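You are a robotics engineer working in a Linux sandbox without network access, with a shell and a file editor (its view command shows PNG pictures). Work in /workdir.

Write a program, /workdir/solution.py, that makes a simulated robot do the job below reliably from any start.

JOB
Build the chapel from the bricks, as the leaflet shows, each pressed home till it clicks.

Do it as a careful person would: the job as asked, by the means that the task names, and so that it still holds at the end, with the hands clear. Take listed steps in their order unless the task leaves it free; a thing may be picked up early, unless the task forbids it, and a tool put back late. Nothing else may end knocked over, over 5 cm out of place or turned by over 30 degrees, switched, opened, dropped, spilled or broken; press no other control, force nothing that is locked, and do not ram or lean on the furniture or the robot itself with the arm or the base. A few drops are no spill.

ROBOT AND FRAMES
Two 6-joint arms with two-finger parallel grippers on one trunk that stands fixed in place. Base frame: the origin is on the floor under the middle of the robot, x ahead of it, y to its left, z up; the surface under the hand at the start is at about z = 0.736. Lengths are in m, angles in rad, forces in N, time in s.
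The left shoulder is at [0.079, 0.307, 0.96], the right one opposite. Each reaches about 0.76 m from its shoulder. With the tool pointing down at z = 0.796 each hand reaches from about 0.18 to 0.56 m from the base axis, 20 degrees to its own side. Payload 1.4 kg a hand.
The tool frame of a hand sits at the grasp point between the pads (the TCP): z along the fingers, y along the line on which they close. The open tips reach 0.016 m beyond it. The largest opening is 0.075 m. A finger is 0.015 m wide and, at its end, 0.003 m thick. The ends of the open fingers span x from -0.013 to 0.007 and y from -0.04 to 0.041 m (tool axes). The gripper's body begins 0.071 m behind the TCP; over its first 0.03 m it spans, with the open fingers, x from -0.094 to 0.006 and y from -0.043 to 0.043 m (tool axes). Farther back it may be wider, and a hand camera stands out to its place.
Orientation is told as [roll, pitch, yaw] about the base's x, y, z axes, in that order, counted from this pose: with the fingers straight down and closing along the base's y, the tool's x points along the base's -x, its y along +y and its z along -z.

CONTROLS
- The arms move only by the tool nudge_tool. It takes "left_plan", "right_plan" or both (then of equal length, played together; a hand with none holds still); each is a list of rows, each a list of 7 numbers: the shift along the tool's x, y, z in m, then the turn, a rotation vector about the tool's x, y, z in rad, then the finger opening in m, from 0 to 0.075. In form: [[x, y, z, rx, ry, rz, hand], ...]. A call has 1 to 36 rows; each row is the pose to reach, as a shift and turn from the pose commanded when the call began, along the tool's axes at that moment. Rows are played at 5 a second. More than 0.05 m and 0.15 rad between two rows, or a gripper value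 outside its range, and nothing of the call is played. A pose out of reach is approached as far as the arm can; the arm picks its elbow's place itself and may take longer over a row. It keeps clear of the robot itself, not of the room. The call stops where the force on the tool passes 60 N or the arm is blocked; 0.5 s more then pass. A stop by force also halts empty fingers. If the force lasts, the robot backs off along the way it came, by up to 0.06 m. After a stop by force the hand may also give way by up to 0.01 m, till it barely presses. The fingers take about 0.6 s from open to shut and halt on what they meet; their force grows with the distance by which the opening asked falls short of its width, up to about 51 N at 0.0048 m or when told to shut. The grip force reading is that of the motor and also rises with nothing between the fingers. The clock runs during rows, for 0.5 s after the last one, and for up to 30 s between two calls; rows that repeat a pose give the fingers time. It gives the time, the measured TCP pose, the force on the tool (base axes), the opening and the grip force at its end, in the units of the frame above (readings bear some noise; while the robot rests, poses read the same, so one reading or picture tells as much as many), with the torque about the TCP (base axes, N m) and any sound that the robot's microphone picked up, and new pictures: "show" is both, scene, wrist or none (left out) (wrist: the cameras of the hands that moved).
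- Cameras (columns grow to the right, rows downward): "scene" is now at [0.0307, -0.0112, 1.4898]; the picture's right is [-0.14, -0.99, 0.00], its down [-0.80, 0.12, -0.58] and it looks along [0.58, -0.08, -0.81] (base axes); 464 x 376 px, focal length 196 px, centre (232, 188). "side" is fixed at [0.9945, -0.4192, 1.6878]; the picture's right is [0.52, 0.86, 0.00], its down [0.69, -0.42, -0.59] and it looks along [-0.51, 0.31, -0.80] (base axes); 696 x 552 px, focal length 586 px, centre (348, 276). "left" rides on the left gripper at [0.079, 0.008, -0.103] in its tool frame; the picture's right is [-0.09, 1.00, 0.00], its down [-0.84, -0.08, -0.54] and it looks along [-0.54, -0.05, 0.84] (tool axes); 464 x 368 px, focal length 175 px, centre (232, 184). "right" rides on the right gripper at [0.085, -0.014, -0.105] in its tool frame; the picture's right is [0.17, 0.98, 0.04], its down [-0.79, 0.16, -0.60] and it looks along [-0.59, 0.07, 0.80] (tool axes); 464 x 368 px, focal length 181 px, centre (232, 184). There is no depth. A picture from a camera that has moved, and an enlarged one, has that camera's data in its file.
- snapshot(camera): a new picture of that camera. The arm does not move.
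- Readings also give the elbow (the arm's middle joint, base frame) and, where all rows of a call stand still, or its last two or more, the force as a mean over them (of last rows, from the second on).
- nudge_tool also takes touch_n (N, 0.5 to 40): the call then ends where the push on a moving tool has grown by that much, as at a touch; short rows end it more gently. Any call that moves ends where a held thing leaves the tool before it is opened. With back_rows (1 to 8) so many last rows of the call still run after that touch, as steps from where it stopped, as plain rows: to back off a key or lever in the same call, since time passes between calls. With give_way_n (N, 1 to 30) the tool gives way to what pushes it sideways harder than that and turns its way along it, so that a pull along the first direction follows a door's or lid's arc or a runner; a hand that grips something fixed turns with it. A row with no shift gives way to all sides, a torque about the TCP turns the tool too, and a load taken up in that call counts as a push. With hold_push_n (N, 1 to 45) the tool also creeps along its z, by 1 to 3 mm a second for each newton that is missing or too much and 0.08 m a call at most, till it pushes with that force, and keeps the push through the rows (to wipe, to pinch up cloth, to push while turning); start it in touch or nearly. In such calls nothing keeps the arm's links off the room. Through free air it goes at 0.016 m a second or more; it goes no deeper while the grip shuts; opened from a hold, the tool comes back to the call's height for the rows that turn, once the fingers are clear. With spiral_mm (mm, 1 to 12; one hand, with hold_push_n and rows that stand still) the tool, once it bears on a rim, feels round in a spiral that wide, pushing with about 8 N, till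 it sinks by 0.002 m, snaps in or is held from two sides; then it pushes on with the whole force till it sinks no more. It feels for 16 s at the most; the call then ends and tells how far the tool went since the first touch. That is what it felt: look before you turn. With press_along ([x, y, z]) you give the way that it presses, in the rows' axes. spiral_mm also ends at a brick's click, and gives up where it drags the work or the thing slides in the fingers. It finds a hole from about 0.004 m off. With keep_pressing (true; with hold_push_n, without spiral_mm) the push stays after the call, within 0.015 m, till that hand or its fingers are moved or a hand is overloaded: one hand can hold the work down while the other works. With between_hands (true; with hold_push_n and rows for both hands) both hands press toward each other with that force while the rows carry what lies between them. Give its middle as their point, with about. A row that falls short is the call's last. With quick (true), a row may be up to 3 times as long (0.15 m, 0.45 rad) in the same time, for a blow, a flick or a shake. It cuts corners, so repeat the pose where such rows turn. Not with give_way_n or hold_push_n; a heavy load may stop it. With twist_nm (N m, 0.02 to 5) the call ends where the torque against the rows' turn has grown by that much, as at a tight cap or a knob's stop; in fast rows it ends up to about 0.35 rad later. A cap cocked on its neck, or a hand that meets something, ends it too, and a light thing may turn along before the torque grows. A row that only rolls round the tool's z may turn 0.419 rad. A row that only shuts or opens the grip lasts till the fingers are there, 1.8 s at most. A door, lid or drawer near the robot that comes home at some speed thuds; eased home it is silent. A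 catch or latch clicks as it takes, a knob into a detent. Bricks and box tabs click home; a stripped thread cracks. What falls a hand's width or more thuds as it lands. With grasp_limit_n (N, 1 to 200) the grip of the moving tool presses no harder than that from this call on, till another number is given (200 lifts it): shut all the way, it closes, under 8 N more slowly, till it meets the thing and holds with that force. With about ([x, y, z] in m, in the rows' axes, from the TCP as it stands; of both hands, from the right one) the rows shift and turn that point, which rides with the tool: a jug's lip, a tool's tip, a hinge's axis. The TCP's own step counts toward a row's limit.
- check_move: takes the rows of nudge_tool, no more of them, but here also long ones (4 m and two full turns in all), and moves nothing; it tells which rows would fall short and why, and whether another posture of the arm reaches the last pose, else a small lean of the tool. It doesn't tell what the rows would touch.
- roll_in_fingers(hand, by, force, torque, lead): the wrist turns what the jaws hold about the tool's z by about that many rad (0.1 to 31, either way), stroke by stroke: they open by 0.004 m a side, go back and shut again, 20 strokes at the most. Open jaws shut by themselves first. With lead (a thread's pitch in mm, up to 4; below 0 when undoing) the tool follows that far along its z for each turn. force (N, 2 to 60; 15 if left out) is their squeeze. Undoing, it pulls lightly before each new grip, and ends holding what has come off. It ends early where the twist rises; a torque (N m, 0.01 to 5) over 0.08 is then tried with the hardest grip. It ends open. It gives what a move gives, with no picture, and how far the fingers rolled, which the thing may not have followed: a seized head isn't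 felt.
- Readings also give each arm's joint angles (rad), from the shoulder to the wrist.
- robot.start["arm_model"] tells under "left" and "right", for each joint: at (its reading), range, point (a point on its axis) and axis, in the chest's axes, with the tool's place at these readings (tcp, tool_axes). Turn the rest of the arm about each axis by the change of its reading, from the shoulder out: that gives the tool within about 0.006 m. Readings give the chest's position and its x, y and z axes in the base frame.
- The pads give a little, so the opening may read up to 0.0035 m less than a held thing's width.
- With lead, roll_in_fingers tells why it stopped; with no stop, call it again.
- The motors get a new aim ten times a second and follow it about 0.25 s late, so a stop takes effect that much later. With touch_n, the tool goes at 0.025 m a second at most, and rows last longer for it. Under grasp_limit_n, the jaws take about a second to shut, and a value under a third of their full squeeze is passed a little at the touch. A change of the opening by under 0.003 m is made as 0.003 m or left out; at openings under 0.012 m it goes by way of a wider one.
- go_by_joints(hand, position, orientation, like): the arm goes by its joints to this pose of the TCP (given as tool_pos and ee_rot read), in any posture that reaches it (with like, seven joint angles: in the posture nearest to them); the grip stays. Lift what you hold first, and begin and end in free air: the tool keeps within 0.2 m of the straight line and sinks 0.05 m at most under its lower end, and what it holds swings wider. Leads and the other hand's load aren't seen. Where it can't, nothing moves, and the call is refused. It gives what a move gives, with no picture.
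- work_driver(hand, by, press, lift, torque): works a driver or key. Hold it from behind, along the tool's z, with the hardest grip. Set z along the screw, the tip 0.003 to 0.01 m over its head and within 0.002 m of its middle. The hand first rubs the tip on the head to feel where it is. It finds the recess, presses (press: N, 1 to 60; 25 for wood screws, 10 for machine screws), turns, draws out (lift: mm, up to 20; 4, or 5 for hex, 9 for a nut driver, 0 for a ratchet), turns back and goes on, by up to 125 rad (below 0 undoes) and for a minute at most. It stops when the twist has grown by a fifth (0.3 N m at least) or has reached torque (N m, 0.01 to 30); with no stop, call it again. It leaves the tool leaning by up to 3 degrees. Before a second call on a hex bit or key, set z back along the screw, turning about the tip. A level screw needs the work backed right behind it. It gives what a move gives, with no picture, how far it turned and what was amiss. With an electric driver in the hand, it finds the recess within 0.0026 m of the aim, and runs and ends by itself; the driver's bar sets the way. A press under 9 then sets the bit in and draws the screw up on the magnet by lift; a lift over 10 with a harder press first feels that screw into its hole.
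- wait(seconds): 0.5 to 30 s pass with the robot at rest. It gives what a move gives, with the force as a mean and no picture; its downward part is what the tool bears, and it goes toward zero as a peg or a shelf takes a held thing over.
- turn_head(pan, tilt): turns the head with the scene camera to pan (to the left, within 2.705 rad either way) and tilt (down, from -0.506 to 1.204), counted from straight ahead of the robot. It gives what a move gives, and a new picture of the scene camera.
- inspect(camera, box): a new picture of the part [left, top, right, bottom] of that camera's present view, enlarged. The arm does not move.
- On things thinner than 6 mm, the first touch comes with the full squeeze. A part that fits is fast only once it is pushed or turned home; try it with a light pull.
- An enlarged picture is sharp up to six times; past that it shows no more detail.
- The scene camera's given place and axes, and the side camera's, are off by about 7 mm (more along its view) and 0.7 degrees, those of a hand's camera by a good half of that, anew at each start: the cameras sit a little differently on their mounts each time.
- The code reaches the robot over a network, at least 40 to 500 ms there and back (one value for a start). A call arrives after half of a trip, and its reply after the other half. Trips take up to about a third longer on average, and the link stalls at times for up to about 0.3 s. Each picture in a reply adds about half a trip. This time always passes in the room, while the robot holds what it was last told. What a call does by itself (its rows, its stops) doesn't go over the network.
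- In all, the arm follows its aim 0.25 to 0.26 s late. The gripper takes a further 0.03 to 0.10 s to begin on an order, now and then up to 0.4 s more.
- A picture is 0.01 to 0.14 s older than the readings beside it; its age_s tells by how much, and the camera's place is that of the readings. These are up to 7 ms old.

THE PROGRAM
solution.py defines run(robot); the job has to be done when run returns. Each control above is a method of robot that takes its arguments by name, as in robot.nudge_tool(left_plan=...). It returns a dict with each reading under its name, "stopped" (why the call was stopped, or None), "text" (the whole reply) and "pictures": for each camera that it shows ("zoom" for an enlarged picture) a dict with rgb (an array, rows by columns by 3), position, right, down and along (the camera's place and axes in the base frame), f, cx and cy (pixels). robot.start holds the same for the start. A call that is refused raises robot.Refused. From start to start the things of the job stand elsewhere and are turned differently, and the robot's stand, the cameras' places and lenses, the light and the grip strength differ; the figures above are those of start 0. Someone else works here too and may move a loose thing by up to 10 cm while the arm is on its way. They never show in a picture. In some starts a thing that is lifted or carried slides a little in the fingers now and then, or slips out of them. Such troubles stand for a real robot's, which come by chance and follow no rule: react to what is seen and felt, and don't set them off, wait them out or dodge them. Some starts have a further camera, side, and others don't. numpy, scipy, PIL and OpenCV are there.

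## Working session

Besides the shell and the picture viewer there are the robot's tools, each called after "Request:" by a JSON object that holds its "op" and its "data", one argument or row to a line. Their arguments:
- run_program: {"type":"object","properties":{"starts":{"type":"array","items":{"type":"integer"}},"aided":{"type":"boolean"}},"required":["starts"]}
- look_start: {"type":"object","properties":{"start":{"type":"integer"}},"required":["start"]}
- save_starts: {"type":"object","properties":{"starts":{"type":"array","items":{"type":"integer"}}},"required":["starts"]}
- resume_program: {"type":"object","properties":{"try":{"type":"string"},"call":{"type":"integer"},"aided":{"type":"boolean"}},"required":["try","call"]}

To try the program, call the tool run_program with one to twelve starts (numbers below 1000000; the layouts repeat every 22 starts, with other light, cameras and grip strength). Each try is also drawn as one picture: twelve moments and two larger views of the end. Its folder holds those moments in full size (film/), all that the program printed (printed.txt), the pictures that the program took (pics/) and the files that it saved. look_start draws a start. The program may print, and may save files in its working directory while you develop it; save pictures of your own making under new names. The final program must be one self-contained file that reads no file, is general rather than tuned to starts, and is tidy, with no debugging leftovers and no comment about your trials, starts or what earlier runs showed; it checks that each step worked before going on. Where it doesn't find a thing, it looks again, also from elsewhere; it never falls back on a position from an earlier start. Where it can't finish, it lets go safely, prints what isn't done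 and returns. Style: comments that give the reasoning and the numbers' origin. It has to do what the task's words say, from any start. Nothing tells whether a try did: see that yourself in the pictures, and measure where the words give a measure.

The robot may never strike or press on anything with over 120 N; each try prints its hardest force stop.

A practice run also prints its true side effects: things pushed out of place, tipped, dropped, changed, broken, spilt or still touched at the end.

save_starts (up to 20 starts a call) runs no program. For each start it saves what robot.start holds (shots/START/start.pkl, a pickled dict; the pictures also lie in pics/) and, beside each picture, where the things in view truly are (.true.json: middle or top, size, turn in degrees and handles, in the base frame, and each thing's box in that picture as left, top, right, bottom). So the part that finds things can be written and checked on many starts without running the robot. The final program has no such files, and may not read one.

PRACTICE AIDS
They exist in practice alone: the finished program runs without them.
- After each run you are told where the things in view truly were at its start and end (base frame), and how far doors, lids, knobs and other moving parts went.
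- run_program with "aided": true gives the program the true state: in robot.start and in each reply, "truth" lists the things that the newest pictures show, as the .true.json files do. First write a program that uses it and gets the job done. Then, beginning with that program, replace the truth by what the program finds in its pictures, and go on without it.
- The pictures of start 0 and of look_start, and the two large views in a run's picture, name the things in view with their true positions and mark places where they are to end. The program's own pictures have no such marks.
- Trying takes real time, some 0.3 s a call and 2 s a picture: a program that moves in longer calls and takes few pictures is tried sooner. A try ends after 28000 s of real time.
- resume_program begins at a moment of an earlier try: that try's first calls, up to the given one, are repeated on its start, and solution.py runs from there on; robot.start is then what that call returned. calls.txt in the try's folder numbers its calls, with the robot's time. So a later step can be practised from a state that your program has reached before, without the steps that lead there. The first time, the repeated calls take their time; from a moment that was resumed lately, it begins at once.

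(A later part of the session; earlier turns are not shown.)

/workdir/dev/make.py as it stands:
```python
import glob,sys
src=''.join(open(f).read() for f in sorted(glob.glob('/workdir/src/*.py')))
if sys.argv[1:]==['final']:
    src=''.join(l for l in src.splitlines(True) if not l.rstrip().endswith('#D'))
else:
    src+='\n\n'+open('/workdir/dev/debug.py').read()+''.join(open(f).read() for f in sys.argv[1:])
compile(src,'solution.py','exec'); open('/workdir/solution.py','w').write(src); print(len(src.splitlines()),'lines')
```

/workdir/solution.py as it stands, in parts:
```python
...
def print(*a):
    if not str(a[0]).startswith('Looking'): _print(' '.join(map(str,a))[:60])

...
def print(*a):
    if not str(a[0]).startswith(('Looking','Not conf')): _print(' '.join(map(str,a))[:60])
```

```bash
cd /workdir && python3 dev/make.py final && wc -l solution.py && diff tmp/solution_final_v2.py solution.py; md5sum solution.py
```

```text
2632 lines
2632 solution.py
163c163
<         self.crown = self.studs.mean(axis=0) if studded else UP * height   # where to press on it
---
>         self.crown = self.studs.mean(axis=0) if studded else UP * height   # the middle of its highest part
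1054d1053
<         return reply
1057c1056,1057
<         self.reply = self.listen(reply)
---
>         self.reply = reply
>         self.listen(reply)
1114c1114
<             view = View(self.listen(self.robot.inspect(camera=self.name, box=box))['pictures']['zoom'])
---
>             view = View(self.robot.inspect(camera=self.name, box=box)['pictures']['zoom'])
1407a1408,1417
> def press_points(shape):
>     """Where to press on a piece, which does not click while a side stands a hair proud: middle, corner studs, middle."""
>     # On a narrow brick only the two inner studs are sure to have something beneath them.
>     x, y = (PITCH / 2, 0.001) if shape.narrow else shape.half - PITCH / 2
>     middle = -0.006 * shape.sloped, 0   # there the fingers clear a sloped brick's studs; they do not slip on its slope
>     profile = (-shape.half[0], shape.half[0] - PITCH), (SLOPE_LIP, BRICK) if shape.sloped else (shape.top, shape.top)
>     return [(u, v, np.interp(u, *profile, right=shape.top))
>             for u, v in (middle, (-x, -y), (x, y), (-x, y), (x, -y), middle)]
> 
> 
1569,1570c1579,1580
<     def ways_to_press(self, piece, newest):
<         """The arms and poses, handiest first, that put the shut fingertips on a part of the chapel."""
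---
>     def ways_to_press(self, piece, point, newest):
>         """The arms and poses, handiest first, that put the shut fingertips on this point of a part of the chapel."""
1574,1575d1583
<         # The tower leaves no room over a sloped brick's studs; the pads do not slip on its slope.
<         point = (-PITCH / 2, 0, (BRICK + SLOPE_LIP) / 2) if piece.shape.sloped and not newest else piece.shape.crown
2500a2509
>         A click that still does not come may have sounded while a picture was taken, when nothing is heard.
2504c2513,2516
<             if room.clicks_due or age == 0 and (room.built == len(CHAPEL) or shape in (TILE, SLOPE)):
---
>             topmost = age == 0 and (room.built == len(CHAPEL) or shape in (TILE, SLOPE))
>             for turn, point in enumerate(press_points(shape)[:1 if age else None]):
>                 if not (room.clicks_due or topmost and turn == 0):
>                     break
2506c2518
<                 for hand, grasp in room.ways_to_press(piece, newest=age == 0)[:1]:
---
>                 for hand, grasp in room.ways_to_press(piece, point, newest=age == 0)[:1]:
536fd02957bd9f472261f7f62848ecd8  solution.py
```

```bash
cd /workdir && cp solution.py tmp/solution_final_v3.py && python3 -m pyflakes solution.py 2>&1 | head; python3 -c "import ast;ast.parse(open('solution.py').read());print('ok')"; grep -n -i -E "trace|debug|truth|hook|open\(|pickle|imwrite|\bstart [0-9]|trial|DEV" solution.py | head -20; grep -n "print(" solution.py; sed -n 2490,2632p solution.py
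```

```text
python3.13: No module named pyflakes
ok
630:    trials = []
640:        trials += sorted(own, key=lambda trial: -trial[0])[:2 if shape.period > 4 else 1]
641:    best = max(trial[0] for trial in trials)
643:    for worth, shape, frame in trials:
671:            trial = frame @ pose(anchor + lift * UP, turn * UP) @ pose(-anchor)
672:            scores = view.slide(rows, trial, reach, shrink)
673:            start, stiffness = apply(trial, anchor), trial[:3, :3] / np.square(spread[:3]) @ trial[:3, :3].T
678:                peaks.append((scores[v, u], shifted(trial, nearest - start)))
681:    for _, trial in sorted(peaks, key=lambda peak: -peak[0]):
682:        place = apply(trial, anchor)
685:            rows = seen_edges(parts, trial, 0.002, blinds)
686:            trial = view.refine(rows, trial, spread, reaches=(0.003, 0.0025, 0.002, 0.0015, 0.001))
687:            results.append((view.quality(rows, trial), trial))
759:def tumbled_trials(view, shape, place):
761:    shrink, trials = max(1, round(0.0016 * view.f / place[2])), []
774:            trials += sorted(own, key=lambda trial: -trial[0])[:2]
775:    return [frame for _, frame in sorted(trials, key=lambda trial: -trial[0])]
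825:        for frame in [frame for place in places for frame in tumbled_trials(masked, shape, place)[:24]]:
917:        trials = []
932:                    trials += search_patch(view, self.camera, grown(patch, 2), self.table)
469:def footprint(shape, frame):
933:        found, taken, covered = [], [footprint(*part) for part in known], self.covered(known)
935:            ground = footprint(sighting.shape, sighting.frame)
1721:                if off_plate(site, np.pad(footprint(piece.shape, piece.frame), ((0, 0), (0, 1)))).min() < margin]
1743:            inside = min(cv2.pointPolygonTest(self.outline, tuple(corner), True) for corner in footprint(BASE, site))
2098:            nudged = footprint(self.shape, pose(np.multiply(way, 0.002)))
2099:            if any(overlap(nudged, footprint(*part)) > 1e-5 for part in self.beside):
2289:        strayed = norm(footprint(BASE, site) - footprint(BASE, plate.frame)).max()
2521:            print(f'Not confirmed: a click is still missing after piece {room.built} of {len(CHAPEL)}.')
2605:                print(f'Looking again: {trouble}')
2623:        print('Not done:', ', '.join(f'{colour} {shape.name}' for shape, colour, _ in CHAPEL[self.room.built:])
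2630:        print('The chapel is built.')
            fitting.seat()
            if not room.clicks_due and not piece.shape.narrow:
                fitting.slide_back(self.site)
        except Mishap:
            # A piece that the studs have taken must not be carried off: the chapel would come along.
            taken = False
            with suppress(Mishap):
                taken = hand.piece and fitting.offset is not None and fitting.offset[2, 3] < 0.02 and fitting.comes_along()
            if not taken:
                room.clicks_due = max(room.clicks_due - 1, 0)
                raise
        room.loose.remove(piece)
        room.built += 1
        fitting.let_go()

    def make_firm(self):
        """Presses on the newest piece once more if no later one will, and on all in reach while a click is due.

        A piece that has popped loose looks no different, and need not be the one that was being pressed.
        A click that still does not come may have sounded while a picture was taken, when nothing is heard.
        """
        room = self.room
        for age, (shape, colour, slot) in enumerate(reversed(CHAPEL[:room.built])):
            topmost = age == 0 and (room.built == len(CHAPEL) or shape in (TILE, SLOPE))
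            for turn, point in enumerate(press_points(shape)[:1 if age else None]):
                if not (room.clicks_due or topmost and turn == 0):
                    break
                piece = Piece(shape, colour, room.plate.frame @ slot, slot)
                for hand, grasp in room.ways_to_press(piece, point, newest=age == 0)[:1]:
                    self.only(hand).press_on_top(piece, grasp)
        if room.clicks_due:
            print(f'Not confirmed: a click is still missing after piece {room.built} of {len(CHAPEL)}.')
        self.firm, room.clicks_due = room.built, 0

    def next_move(self):
        room = self.room
        missing = [sort for sort in self.missing() if sort not in SPARES]
        if missing and not self.searched:
            return self.recover(list(dict.fromkeys(missing)))
        if len(missing) > self.unseen:   # it may lie just where the next piece is to go
            raise Impasse('a piece has gone missing')
        self.unseen = len(missing)
        if self.site is None:
            self.site = room.choose_site()
            if self.site is None:
                raise Impasse('there is no room to build within reach')
            self.settled = self.site is room.plate.frame
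        site, queue = room.plate.frame if self.settled else self.site, room.queue()
        blocking = [piece for piece in queue
                    if piece and (piece.perched or not self.settled and piece in room.in_the_way(site))]
        if self.fetch(blocking, site):
            return None
        if not self.settled:
            if room.in_the_way(site, 0.004):
                raise Impasse('there is no room for the base plate')
            return self.move_plate()
        if self.firm < room.built:
            return self.make_firm()
        # Pieces that lie awkwardly are fetched first, while the chapel is still low and no obstacle.
        awkward = [piece for piece in queue if piece and not room.is_handy(piece, site)]
        if self.fetch(awkward, site):
            return None
        if queue[0] is None:
            raise Impasse(f'no {CHAPEL[room.built].colour} {CHAPEL[room.built].shape.name} is in sight')
        if queue[0] in awkward:
            self.settled = False
            raise Impasse(f'the {queue[0].name} is out of reach')
        return self.add_piece(queue[0])

    def lift_hands(self):
        for hand in self.hands:
            if not hand.is_parked():
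                hand.rise()

    def look_again(self):
        """Lifts the hands clear, surveys the table and puts down what they hold."""
        self.lift_hands()
        self.survey()
        self.settled = self.settled and self.room.suits(self.room.plate.frame)
        if not self.settled:
            self.site = None
        elif norm(self.site[:3, 3] - self.room.plate.frame[:3, 3]) > 0.03:
            self.site = self.room.plate.frame
        for hand in self.hands:
            if hand.piece:
                frame = self.room.spot_for(hand)
                if frame is None:
                    raise Impasse(f'there is no room to set down the {hand.piece.name}')
                self.only(hand).set_down(frame, just_surveyed=True)
                self.survey()

    def forgive(self):
        self.misread = []
        for hand in self.hands:
            hand.failed = []

    def build(self):
        """Works till the head sees the whole chapel, or till it has long got no further."""
        for hand in self.hands:
            with suppress(self.robot.Refused):   # the survey then parks it by rows
                hand.jump(hand.joints_for(hand.home))
        record, patience, unsure = 0, PATIENCE, True
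        while patience > 0:
            try:
                if unsure or self.firm == len(CHAPEL):
                    self.look_again()
                    unsure = False
                if self.firm == len(CHAPEL):
                    return True
                if self.oriented:
                    self.next_move()
                else:
                    self.get_bearings()
                patience -= 1
            except self.setbacks as trouble:
                print(f'Looking again: {trouble}')
                patience, unsure = patience - 5, True
                if isinstance(trouble, Impasse):
                    patience -= 10
                    self.forgive()
            if self.room.built > record:
                record, patience = self.room.built, PATIENCE
                self.forgive()
        return False

    def give_up(self):
        """Sets down what the hands hold and takes them away."""
        for hand in self.hands:
            with suppress(*self.setbacks):
                if hand.piece:
                    hand.let_down()
            with suppress(*self.setbacks):
                hand.park()
        print('Not done:', ', '.join(f'{colour} {shape.name}' for shape, colour, _ in CHAPEL[self.room.built:])
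              or 'the last look at the chapel')


def run(robot):
    builder = Builder(robot)
    if builder.build():
        print('The chapel is built.')
    else:
        builder.give_up()
```

```bash
cd /workdir && cat > tmp/undef.py <<'E'
import symtable, builtins, ast
src=open('solution.py').read()
top=symtable.symtable(src,'s','exec')
defined={s.get_name() for s in top.get_symbols() if s.is_assigned() or s.is_imported() or s.is_namespace()}
used=set()
def walk(t):
    for s in t.get_symbols():
        if s.is_referenced() and (s.is_global() or t is top):
            used.add(s.get_name())
            if s.get_name() not in defined and not hasattr(builtins,s.get_name()): print('undefined',s.get_name(),t.get_name())
    for c in t.get_children(): walk(c)
walk(top)
print('unused',defined-used)
E
python3 tmp/undef.py
```

```text
unused {'run', 'FINGER_BODY'}
```

Request:
{"op": "run_program", "data": {
  "starts": [107,108,109,110,111,112]
}}

```text
start 107: the program ran to its end; ended at 1846 s after 1126 calls; force stops 0; side effects: none; picture: runs/057_start107/film.png
truly, at the start (base frame, m): green base plate middle [0.523, -0.159, 0.742], turned -28.0 degrees; beige two-by-two building tile middle [0.649, -0.295, 0.74], turned 169.0 degrees; brown two-by-two brick middle [0.526, -0.454, 0.748], turned -39.0 degrees; grey two-by-three brick middle [0.378, -0.571, 0.748], turned -78.0 degrees; grey two-by-three brick middle [0.596, 0.018, 0.748], turned 148.0 degrees; blue two-by-three brick middle [0.463, 0.336, 0.748], turned 70.0 degrees; brown two-by-two brick middle [0.37, -0.343, 0.748], turned -65.0 degrees; purple two-by-three brick middle [0.254, -0.261, 0.748], turned 114.0 degrees; white two-by-four brick middle [0.379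, 0.184, 0.748], turned 21.0 degrees; white two-by-four brick middle [0.257, -0.423, 0.748], turned -87.0 degrees; red two-by-three sloped brick middle [0.258, 0.114, 0.748], turned 79.0 degrees; white two-by-two brick middle [0.717, 0.261, 0.748], turned 75.0 degrees; red two-by-three sloped brick middle [0.474, 0.035, 0.748], turned 123.0 degrees; light blue two-by-two brick middle [0.614, -0.373, 0.748], turned 11.0 degrees; red two-by-two building plate middle [0.398, -0.258, 0.742], turned -114.0 degrees; yellow one-by-two brick middle [0.482, -0.037, 0.748], turned 88.0 degrees
truly, at the end (base frame, m): green base plate middle [0.325, 0.022, 0.742], turned -103.0 degrees; beige two-by-two building tile middle [0.31, 0.026, 0.746], turned -103.0 degrees; brown two-by-two brick middle [0.341, 0.019, 0.774], turned 77.0 degrees; grey two-by-three brick middle [0.332, -0.02, 0.755], turned 77.0 degrees; grey two-by-three brick middle [0.35, 0.058, 0.755], turned -103.0 degrees; blue two-by-three brick middle [0.35, 0.058, 0.774], turned -103.0 degrees; brown two-by-two brick middle [0.341, 0.019, 0.755], turned -13.0 degrees; purple two-by-three brick middle [0.332, -0.02, 0.774], turned 77.0 degrees; white two-by-four brick middle [0.348, 0.05, 0.793], turned -103.0 degrees; white two-by-four brick middle [0.334, -0.012, 0.793], turned 77.0 degrees; red two-by-three sloped brick middle [0.35, 0.058, 0.812], turned 77.0 degrees; white two-by-two brick middle [0.341, 0.019, 0.812], turned -13.0 degrees; red two-by-three sloped brick middle [0.332, -0.02, 0.812], turned -103.0 degrees; light blue two-by-two brick middle [0.341, 0.019, 0.832], turned 77.0 degrees; red two-by-two building plate middle [0.341, 0.019, 0.844], turned -13.0 degrees; yellow one-by-two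 brick middle [0.333, 0.021, 0.876], turned 77.0 degrees
Not confirmed: a click is still missing after piece 14 of 18.
The chapel is built.

start 108: the program ran to its end; ended at 1694 s after 1086 calls; force stops 0; side effects: none; picture: runs/057_start108/film.png
truly, at the start (base frame, m): green base plate middle [0.453, -0.031, 0.749], turned 74.0 degrees; beige two-by-two building tile middle [0.234, -0.022, 0.747], turned 145.0 degrees; brown two-by-two brick middle [0.559, 0.144, 0.755], turned 20.0 degrees; grey two-by-three brick middle [0.282, -0.219, 0.755], turned 78.0 degrees; grey two-by-three brick middle [0.584, -0.179, 0.755], turned -24.0 degrees; blue two-by-three brick middle [0.732, 0.321, 0.755], turned 98.0 degrees; brown two-by-two brick middle [0.627, 0.189, 0.755], turned -36.0 degrees; purple two-by-three brick middle [0.571, -0.109, 0.755], turned -12.0 degrees; white two-by-four brick middle [0.439, 0.163, 0.755], turned -23.0 degrees; white two-by-four brick middle [0.497, -0.206, 0.755], turned 149.0 degrees; red two-by-three sloped brick middle [0.446, -0.415, 0.755], turned 15.0 degrees; white two-by-two brick middle [0.512, -0.343, 0.755], turned -132.0 degrees; red two-by-three sloped brick middle [0.522, -0.458, 0.755], turned 7.0 degrees; light blue two-by-two brick middle [0.613, 0.067, 0.755], turned -75.0 degrees; red two-by-two building plate middle [0.614, -0.32, 0.749], turned 15.0 degrees; yellow one-by-two brick middle [0.385, -0.243, 0.755], turned -67.0 degrees
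truly, at the end (base frame, m): green base plate middle [0.356, -0.021, 0.749], turned 90.0 degrees; beige two-by-two building tile middle [0.34, -0.021, 0.753], turned 180.0 degrees; brown two-by-two brick middle [0.372, -0.022, 0.762], turned -90.0 degrees; grey two-by-three brick middle [0.372, -0.062, 0.762], turned 90.0 degrees; grey two-by-three brick middle [0.372, 0.018, 0.762], turned -90.0 degrees; blue two-by-three brick middle [0.372, 0.018, 0.781], turned -90.0 degrees; brown two-by-two brick middle [0.372, -0.022, 0.781], turned 0.0 degrees; purple two-by-three brick middle [0.372, -0.062, 0.781], turned 90.0 degrees; white two-by-four brick middle [0.372, 0.01, 0.8], turned -90.0 degrees; white two-by-four brick middle [0.372, -0.054, 0.8], turned -90.0 degrees; red two-by-three sloped brick middle [0.372, 0.018, 0.819], turned 90.0 degrees; white two-by-two brick middle [0.372, -0.022, 0.819], turned -90.0 degrees; red two-by-three sloped brick middle [0.372, -0.062, 0.819], turned -90.0 degrees; light blue two-by-two brick middle [0.372, -0.022, 0.838], turned -90.0 degrees; red two-by-two building plate middle [0.372, -0.022, 0.851], turned 0.0 degrees; yellow one-by-two brick middle [0.364, -0.021, 0.883], turned 90.0 degrees
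Looking again: the green base plate slipped out of the right hand
Looking again: the green base plate slipped out of the right hand
Looking again: the green base plate slipped out of the right hand
Looking again: the brown 2x2 brick slipped out of the left hand
Looking again: the white 2x4 brick slipped out of the left hand
The chapel is built.

start 109: the program ran to its end; ended at 1661 s after 966 calls; force stops 0; side effects: none; picture: runs/057_start109/film.png
truly, at the start (base frame, m): green base plate middle [0.463, -0.053, 0.739], turned 116.0 degrees; beige two-by-two building tile middle [0.58, 0.155, 0.737], turned -48.0 degrees; brown two-by-two brick middle [0.425, 0.077, 0.746], turned -112.0 degrees; grey two-by-three brick middle [0.299, 0.291, 0.746], turned -155.0 degrees; grey two-by-three brick middle [0.366, 0.115, 0.746], turned 58.0 degrees; blue two-by-three brick middle [0.583, 0.015, 0.746], turned 179.0 degrees; brown two-by-two brick middle [0.287, -0.023, 0.746], turned -96.0 degrees; purple two-by-three brick middle [0.218, 0.165, 0.746], turned 18.0 degrees; white two-by-four brick middle [0.542, -0.181, 0.746], turned 140.0 degrees; white two-by-four brick middle [0.673, -0.236, 0.746], turned -33.0 degrees; red two-by-three sloped brick middle [0.454, -0.42, 0.746], turned -103.0 degrees; white two-by-two brick middle [0.474, -0.276, 0.746], turned 158.0 degrees; red two-by-three sloped brick middle [0.579, 0.241, 0.746], turned -162.0 degrees; light blue two-by-two brick middle [0.582, 0.416, 0.746], turned 53.0 degrees; red two-by-two building plate middle [0.377, -0.264, 0.739], turned -128.0 degrees; yellow one-by-two brick middle [0.497, 0.214, 0.746], turned 159.0 degrees
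truly, at the end (base frame, m): green base plate middle [0.374, -0.013, 0.739], turned 90.0 degrees; beige two-by-two building tile middle [0.358, -0.013, 0.744], turned -90.0 degrees; brown two-by-two brick middle [0.39, -0.013, 0.771], turned -180.0 degrees; grey two-by-three brick middle [0.39, -0.053, 0.752], turned -90.0 degrees; grey two-by-three brick middle [0.39, 0.027, 0.752], turned 90.0 degrees; blue two-by-three brick middle [0.39, 0.027, 0.771], turned 90.0 degrees; brown two-by-two brick middle [0.39, -0.013, 0.752], turned -90.0 degrees; purple two-by-three brick middle [0.39, -0.053, 0.771], turned -90.0 degrees; white two-by-four brick middle [0.39, 0.019, 0.791], turned -90.0 degrees; white two-by-four brick middle [0.39, -0.045, 0.791], turned 90.0 degrees; red two-by-three sloped brick middle [0.39, -0.053, 0.81], turned -89.0 degrees; white two-by-two brick middle [0.39, -0.013, 0.81], turned -180.0 degrees; red two-by-three sloped brick middle [0.39, 0.027, 0.81], turned 90.0 degrees; light blue two-by-two brick middle [0.39, -0.013, 0.829], turned 0.0 degrees; red two-by-two building plate middle [0.39, -0.013, 0.842], turned -90.0 degrees; yellow one-by-two brick middle [0.382, -0.013, 0.874], turned 90.0 degrees
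The chapel is built.

start 110: the program ran to its end; ended at 1688 s after 941 calls; force stops 0; side effects: none; picture: runs/057_start110/film.png
truly, at the start (base frame, m): green base plate middle [0.572, -0.075, 0.741], turned -28.0 degrees; beige two-by-two building tile middle [0.429, -0.218, 0.739], turned 3.0 degrees; brown two-by-two brick middle [0.44, 0.075, 0.747], turned 77.0 degrees; grey two-by-three brick middle [0.382, 0.309, 0.747], turned -48.0 degrees; grey two-by-three brick middle [0.258, -0.33, 0.747], turned -103.0 degrees; blue two-by-three brick middle [0.399, -0.082, 0.747], turned 89.0 degrees; brown two-by-two brick middle [0.671, -0.446, 0.747], turned -164.0 degrees; purple two-by-three brick middle [0.572, 0.095, 0.747], turned 56.0 degrees; white two-by-four brick middle [0.467, -0.425, 0.747], turned -125.0 degrees; white two-by-four brick middle [0.573, -0.545, 0.747], turned -68.0 degrees; red two-by-three sloped brick middle [0.343, 0.111, 0.747], turned 89.0 degrees; white two-by-two brick middle [0.593, -0.362, 0.747], turned 6.0 degrees; red two-by-three sloped brick middle [0.272, 0.031, 0.747], turned -46.0 degrees; light blue two-by-two brick middle [0.54, -0.157, 0.747], turned 18.0 degrees; red two-by-two building plate middle [0.538, -0.262, 0.741], turned -134.0 degrees; yellow one-by-two brick middle [0.368, 0.041, 0.747], turned -133.0 degrees
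truly, at the end (base frame, m): green base plate middle [0.338, -0.079, 0.741], turned -60.0 degrees; beige two-by-two building tile middle [0.324, -0.087, 0.745], turned 120.0 degrees; brown two-by-two brick middle [0.352, -0.072, 0.754], turned 29.0 degrees; grey two-by-three brick middle [0.372, -0.106, 0.754], turned -61.0 degrees; grey two-by-three brick middle [0.332, -0.037, 0.754], turned -61.0 degrees; blue two-by-three brick middle [0.332, -0.037, 0.773], turned 119.0 degrees; brown two-by-two brick middle [0.352, -0.072, 0.773], turned -61.0 degrees; purple two-by-three brick middle [0.372, -0.106, 0.773], turned -61.0 degrees; white two-by-four brick middle [0.336, -0.044, 0.792], turned -60.0 degrees; white two-by-four brick middle [0.368, -0.099, 0.792], turned 119.0 degrees; red two-by-three sloped brick middle [0.372, -0.106, 0.811], turned -61.0 degrees; white two-by-two brick middle [0.352, -0.072, 0.811], turned 30.0 degrees; red two-by-three sloped brick middle [0.332, -0.037, 0.811], turned 120.0 degrees; light blue two-by-two brick middle [0.352, -0.072, 0.831], turned 29.0 degrees; red two-by-two building plate middle [0.352, -0.072, 0.843], turned -151.0 degrees; yellow one-by-two brick middle [0.345, -0.076, 0.856], turned -61.0 degrees
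The chapel is built.

start 111: the program ran to its end; ended at 1823 s after 1089 calls; force stops 0; side effects: none; picture: runs/057_start111/film.png
truly, at the start (base frame, m): green base plate middle [0.509, -0.04, 0.743], turned -104.0 degrees; beige two-by-two building tile middle [0.457, -0.374, 0.741], turned -55.0 degrees; brown two-by-two brick middle [0.611, -0.481, 0.749], turned 97.0 degrees; grey two-by-three brick middle [0.338, -0.128, 0.749], turned -117.0 degrees; grey two-by-three brick middle [0.251, -0.317, 0.749], turned -172.0 degrees; blue two-by-three brick middle [0.643, 0.113, 0.749], turned -90.0 degrees; brown two-by-two brick middle [0.481, 0.151, 0.749], turned 5.0 degrees; purple two-by-three brick middle [0.552, 0.201, 0.749], turned 122.0 degrees; white two-by-four brick middle [0.677, -0.405, 0.749], turned 94.0 degrees; white two-by-four brick middle [0.449, -0.567, 0.749], turned 66.0 degrees; red two-by-three sloped brick middle [0.704, 0.239, 0.749], turned 92.0 degrees; white two-by-two brick middle [0.512, -0.195, 0.749], turned 151.0 degrees; red two-by-three sloped brick middle [0.371, 0.248, 0.749], turned -67.0 degrees; light blue two-by-two brick middle [0.372, -0.447, 0.749], turned -129.0 degrees; red two-by-two building plate middle [0.345, -0.22, 0.743], turned 52.0 degrees; yellow one-by-two brick middle [0.426, 0.252, 0.749], turned 92.0 degrees
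truly, at the end (base frame, m): green base plate middle [0.342, 0.01, 0.743], turned -92.0 degrees; beige two-by-two building tile middle [0.326, 0.01, 0.747], turned 88.0 degrees; brown two-by-two brick middle [0.358, 0.009, 0.775], turned 178.0 degrees; grey two-by-three brick middle [0.36, 0.049, 0.756], turned -92.0 degrees; grey two-by-three brick middle [0.357, -0.031, 0.756], turned 88.0 degrees; blue two-by-three brick middle [0.36, 0.049, 0.775], turned -92.0 degrees; brown two-by-two brick middle [0.358, 0.009, 0.756], turned -92.0 degrees; purple two-by-three brick middle [0.357, -0.031, 0.775], turned 88.0 degrees; white two-by-four brick middle [0.36, 0.041, 0.794], turned -92.0 degrees; white two-by-four brick middle [0.357, -0.023, 0.794], turned -92.0 degrees; red two-by-three sloped brick middle [0.357, -0.031, 0.813], turned -92.0 degrees; white two-by-two brick middle [0.358, 0.009, 0.813], turned -92.0 degrees; red two-by-three sloped brick middle [0.36, 0.049, 0.813], turned 88.0 degrees; light blue two-by-two brick middle [0.358, 0.009, 0.833], turned -2.0 degrees; red two-by-two building plate middle [0.358, 0.009, 0.845], turned 88.0 degrees; yellow one-by-two brick middle [0.351, 0.009, 0.916], turned 87.0 degrees
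Looking again: the brown 2x2 brick is not where it was seen
Not confirmed: a click is still missing after piece 9 of 18.
Looking again: the white 2x2 brick is not where it was seen
The chapel is built.

start 112: the program ran to its end; ended at 1670 s after 946 calls; force stops 0; side effects: none; picture: runs/057_start112/film.png
truly, at the start (base frame, m): green base plate middle [0.422, 0.015, 0.751], turned 93.0 degrees; beige two-by-two building tile middle [0.564, 0.038, 0.749], turned 155.0 degrees; brown two-by-two brick middle [0.277, -0.092, 0.758], turned -11.0 degrees; grey two-by-three brick middle [0.365, 0.496, 0.758], turned 149.0 degrees; grey two-by-three brick middle [0.455, 0.299, 0.758], turned -98.0 degrees; blue two-by-three brick middle [0.449, -0.345, 0.758], turned -74.0 degrees; brown two-by-two brick middle [0.585, 0.241, 0.758], turned 98.0 degrees; purple two-by-three brick middle [0.605, -0.029, 0.758], turned -139.0 degrees; white two-by-four brick middle [0.374, -0.386, 0.758], turned -137.0 degrees; white two-by-four brick middle [0.515, -0.149, 0.758], turned -159.0 degrees; red two-by-three sloped brick middle [0.453, 0.447, 0.758], turned -108.0 degrees; white two-by-two brick middle [0.618, 0.079, 0.758], turned -164.0 degrees; red two-by-three sloped brick middle [0.542, -0.312, 0.758], turned -173.0 degrees; light blue two-by-two brick middle [0.543, 0.094, 0.758], turned -66.0 degrees; red two-by-two building plate middle [0.285, -0.153, 0.751], turned 72.0 degrees; yellow one-by-two brick middle [0.309, -0.251, 0.758], turned -97.0 degrees
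truly, at the end (base frame, m): green base plate middle [0.362, 0.004, 0.751], turned 88.0 degrees; beige two-by-two building tile middle [0.346, 0.004, 0.755], turned 88.0 degrees; brown two-by-two brick middle [0.378, 0.003, 0.764], turned -2.0 degrees; grey two-by-three brick middle [0.377, -0.037, 0.764], turned 88.0 degrees; grey two-by-three brick middle [0.38, 0.043, 0.764], turned 88.0 degrees; blue two-by-three brick middle [0.38, 0.043, 0.783], turned 88.0 degrees; brown two-by-two brick middle [0.379, 0.003, 0.783], turned 88.0 degrees; purple two-by-three brick middle [0.377, -0.037, 0.783], turned -92.0 degrees; white two-by-four brick middle [0.377, -0.029, 0.802], turned -92.0 degrees; white two-by-four brick middle [0.38, 0.035, 0.802], turned -92.0 degrees; red two-by-three sloped brick middle [0.377, -0.037, 0.822], turned -92.0 degrees; white two-by-two brick middle [0.379, 0.003, 0.822], turned 178.0 degrees; red two-by-three sloped brick middle [0.38, 0.043, 0.822], turned 88.0 degrees; light blue two-by-two brick middle [0.379, 0.003, 0.841], turned -2.0 degrees; red two-by-two building plate middle [0.379, 0.003, 0.854], turned 178.0 degrees; yellow one-by-two brick middle [0.372, 0.004, 0.924], turned -92.0 degrees
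Looking again: the blue 2x3 brick is not where it was seen
The chapel is built.
```

```bash
cd /workdir && md5sum solution.py && python3 dev/last.py 057; grep -n "FINGER_BODY" -r src/*.py; head -5 runs/057_start107/calls.txt | cut -c1-300; sed -n 1030,1062p solution.py; grep -n "clicks_due" solution.py
```

```text
536fd02957bd9f472261f7f62848ecd8  solution.py
src/d_arm.py:60:FINGER_BODY = np.array([(0, 0, 16), (6, 0, 16), (6, 3, 16), (0, 3, 16), (-16.6, 0, 1.6), (-54, 0, -60),
src/d_arm.py:62:FINGERS = {side: Solid(FINGER_BODY * (1, side, 1)) for side in (-1, 1)}
1 1.9 s go_by_joints
2 3.2 s go_by_joints
3 4.4 s turn_head
4 4.5 s inspect
5 4.7 s inspect
    # A joint has to run at least this far for its lag to be the same every time.
    RUN_UP = np.array([0.012, 0.025, 0.025, 0.025, 0.025, 0.025])
    LIFTING = np.array([0, 1, 1, 1, 0, 0], bool)   # the joints that move the tool straight up and down
    STIFFNESS = np.array([80.0, 80.0, 80.0, 10.0, 10.0, 10.0])   # N m per rad

    def __init__(self, robot, name, room):
        self.robot, self.name, self.side, self.room = robot, name, SIDES[name], room
        self.forget()
        self.lags = {way: lags.copy() for way, lags in self.USUAL_LAGS.items()}
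        self.aim = None            # the joint angles last commanded; None after a call that ended early
        self.opening = WIDEST
        self.note(robot.start)
        self.lens = robot.start['pictures'][name]
        self.mount = self.told_mount = inverse(chain(self.side, self.joints)[0]) @ View(self.lens).frame
        self.knows_fingers = False

    def forget(self):
        self.error = np.zeros(9)   # the six joints' zero errors and the shoulder's shift
        self.sightings = []

    def listen(self, reply):
        """A brick clicks as it goes home and pops as it comes loose."""
        heard = reply.get('heard') or ''
        self.room.clicks_due = max(self.room.clicks_due + heard.count('pop') - heard.count('click'), 0)

    def note(self, reply):
        self.reply = reply
        self.listen(reply)
        turn = Rotation.from_euler('xyz', reply[self.name + '_ee_rot']).as_matrix() @ FINGERS_DOWN
        self.joints = solve(self.side, pose(reply[self.name + '_tool_pos'], turn))[0]
        self.width = reply[self.name + '_width']
        if reply.get('stopped'):   # that resets the aims of both arms
            for arm in self.room.arms:
1053:        self.room.clicks_due = max(self.room.clicks_due + heard.count('pop') - heard.count('click'), 0)
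1544:        self.clicks_due = 0    # how many pieces on their studs have yet to click
2022:            if not self.room.clicks_due or self.aim is None:
2173:        self.room.clicks_due = max(self.room.clicks_due, 1)   # any click so far was another piece's
2203:        if not self.room.clicks_due and self.may_have_entered() and sunk < 0.0012:   # the click makes up for the distance
2214:            self.room.clicks_due = max(self.room.clicks_due, int(not self.is_home()))
2215:            if not self.room.clicks_due or stopped or force > PRESSES[0] and not self.has_entered():
2223:        if self.is_home() and (not self.room.clicks_due or self.rests and not self.slid):
2238:            if self.room.clicks_due:   # neither seen nor heard: the chapel has been moved away
2437:            room.built, room.clicks_due = room.built + 1, 1
2488:        room.clicks_due += 1
2491:            if not room.clicks_due and not piece.shape.narrow:
2499:                room.clicks_due = max(room.clicks_due - 1, 0)
2515:                if not (room.clicks_due or topmost and turn == 0):
2520:        if room.clicks_due:
2522:        self.firm, room.clicks_due = room.built, 0
```

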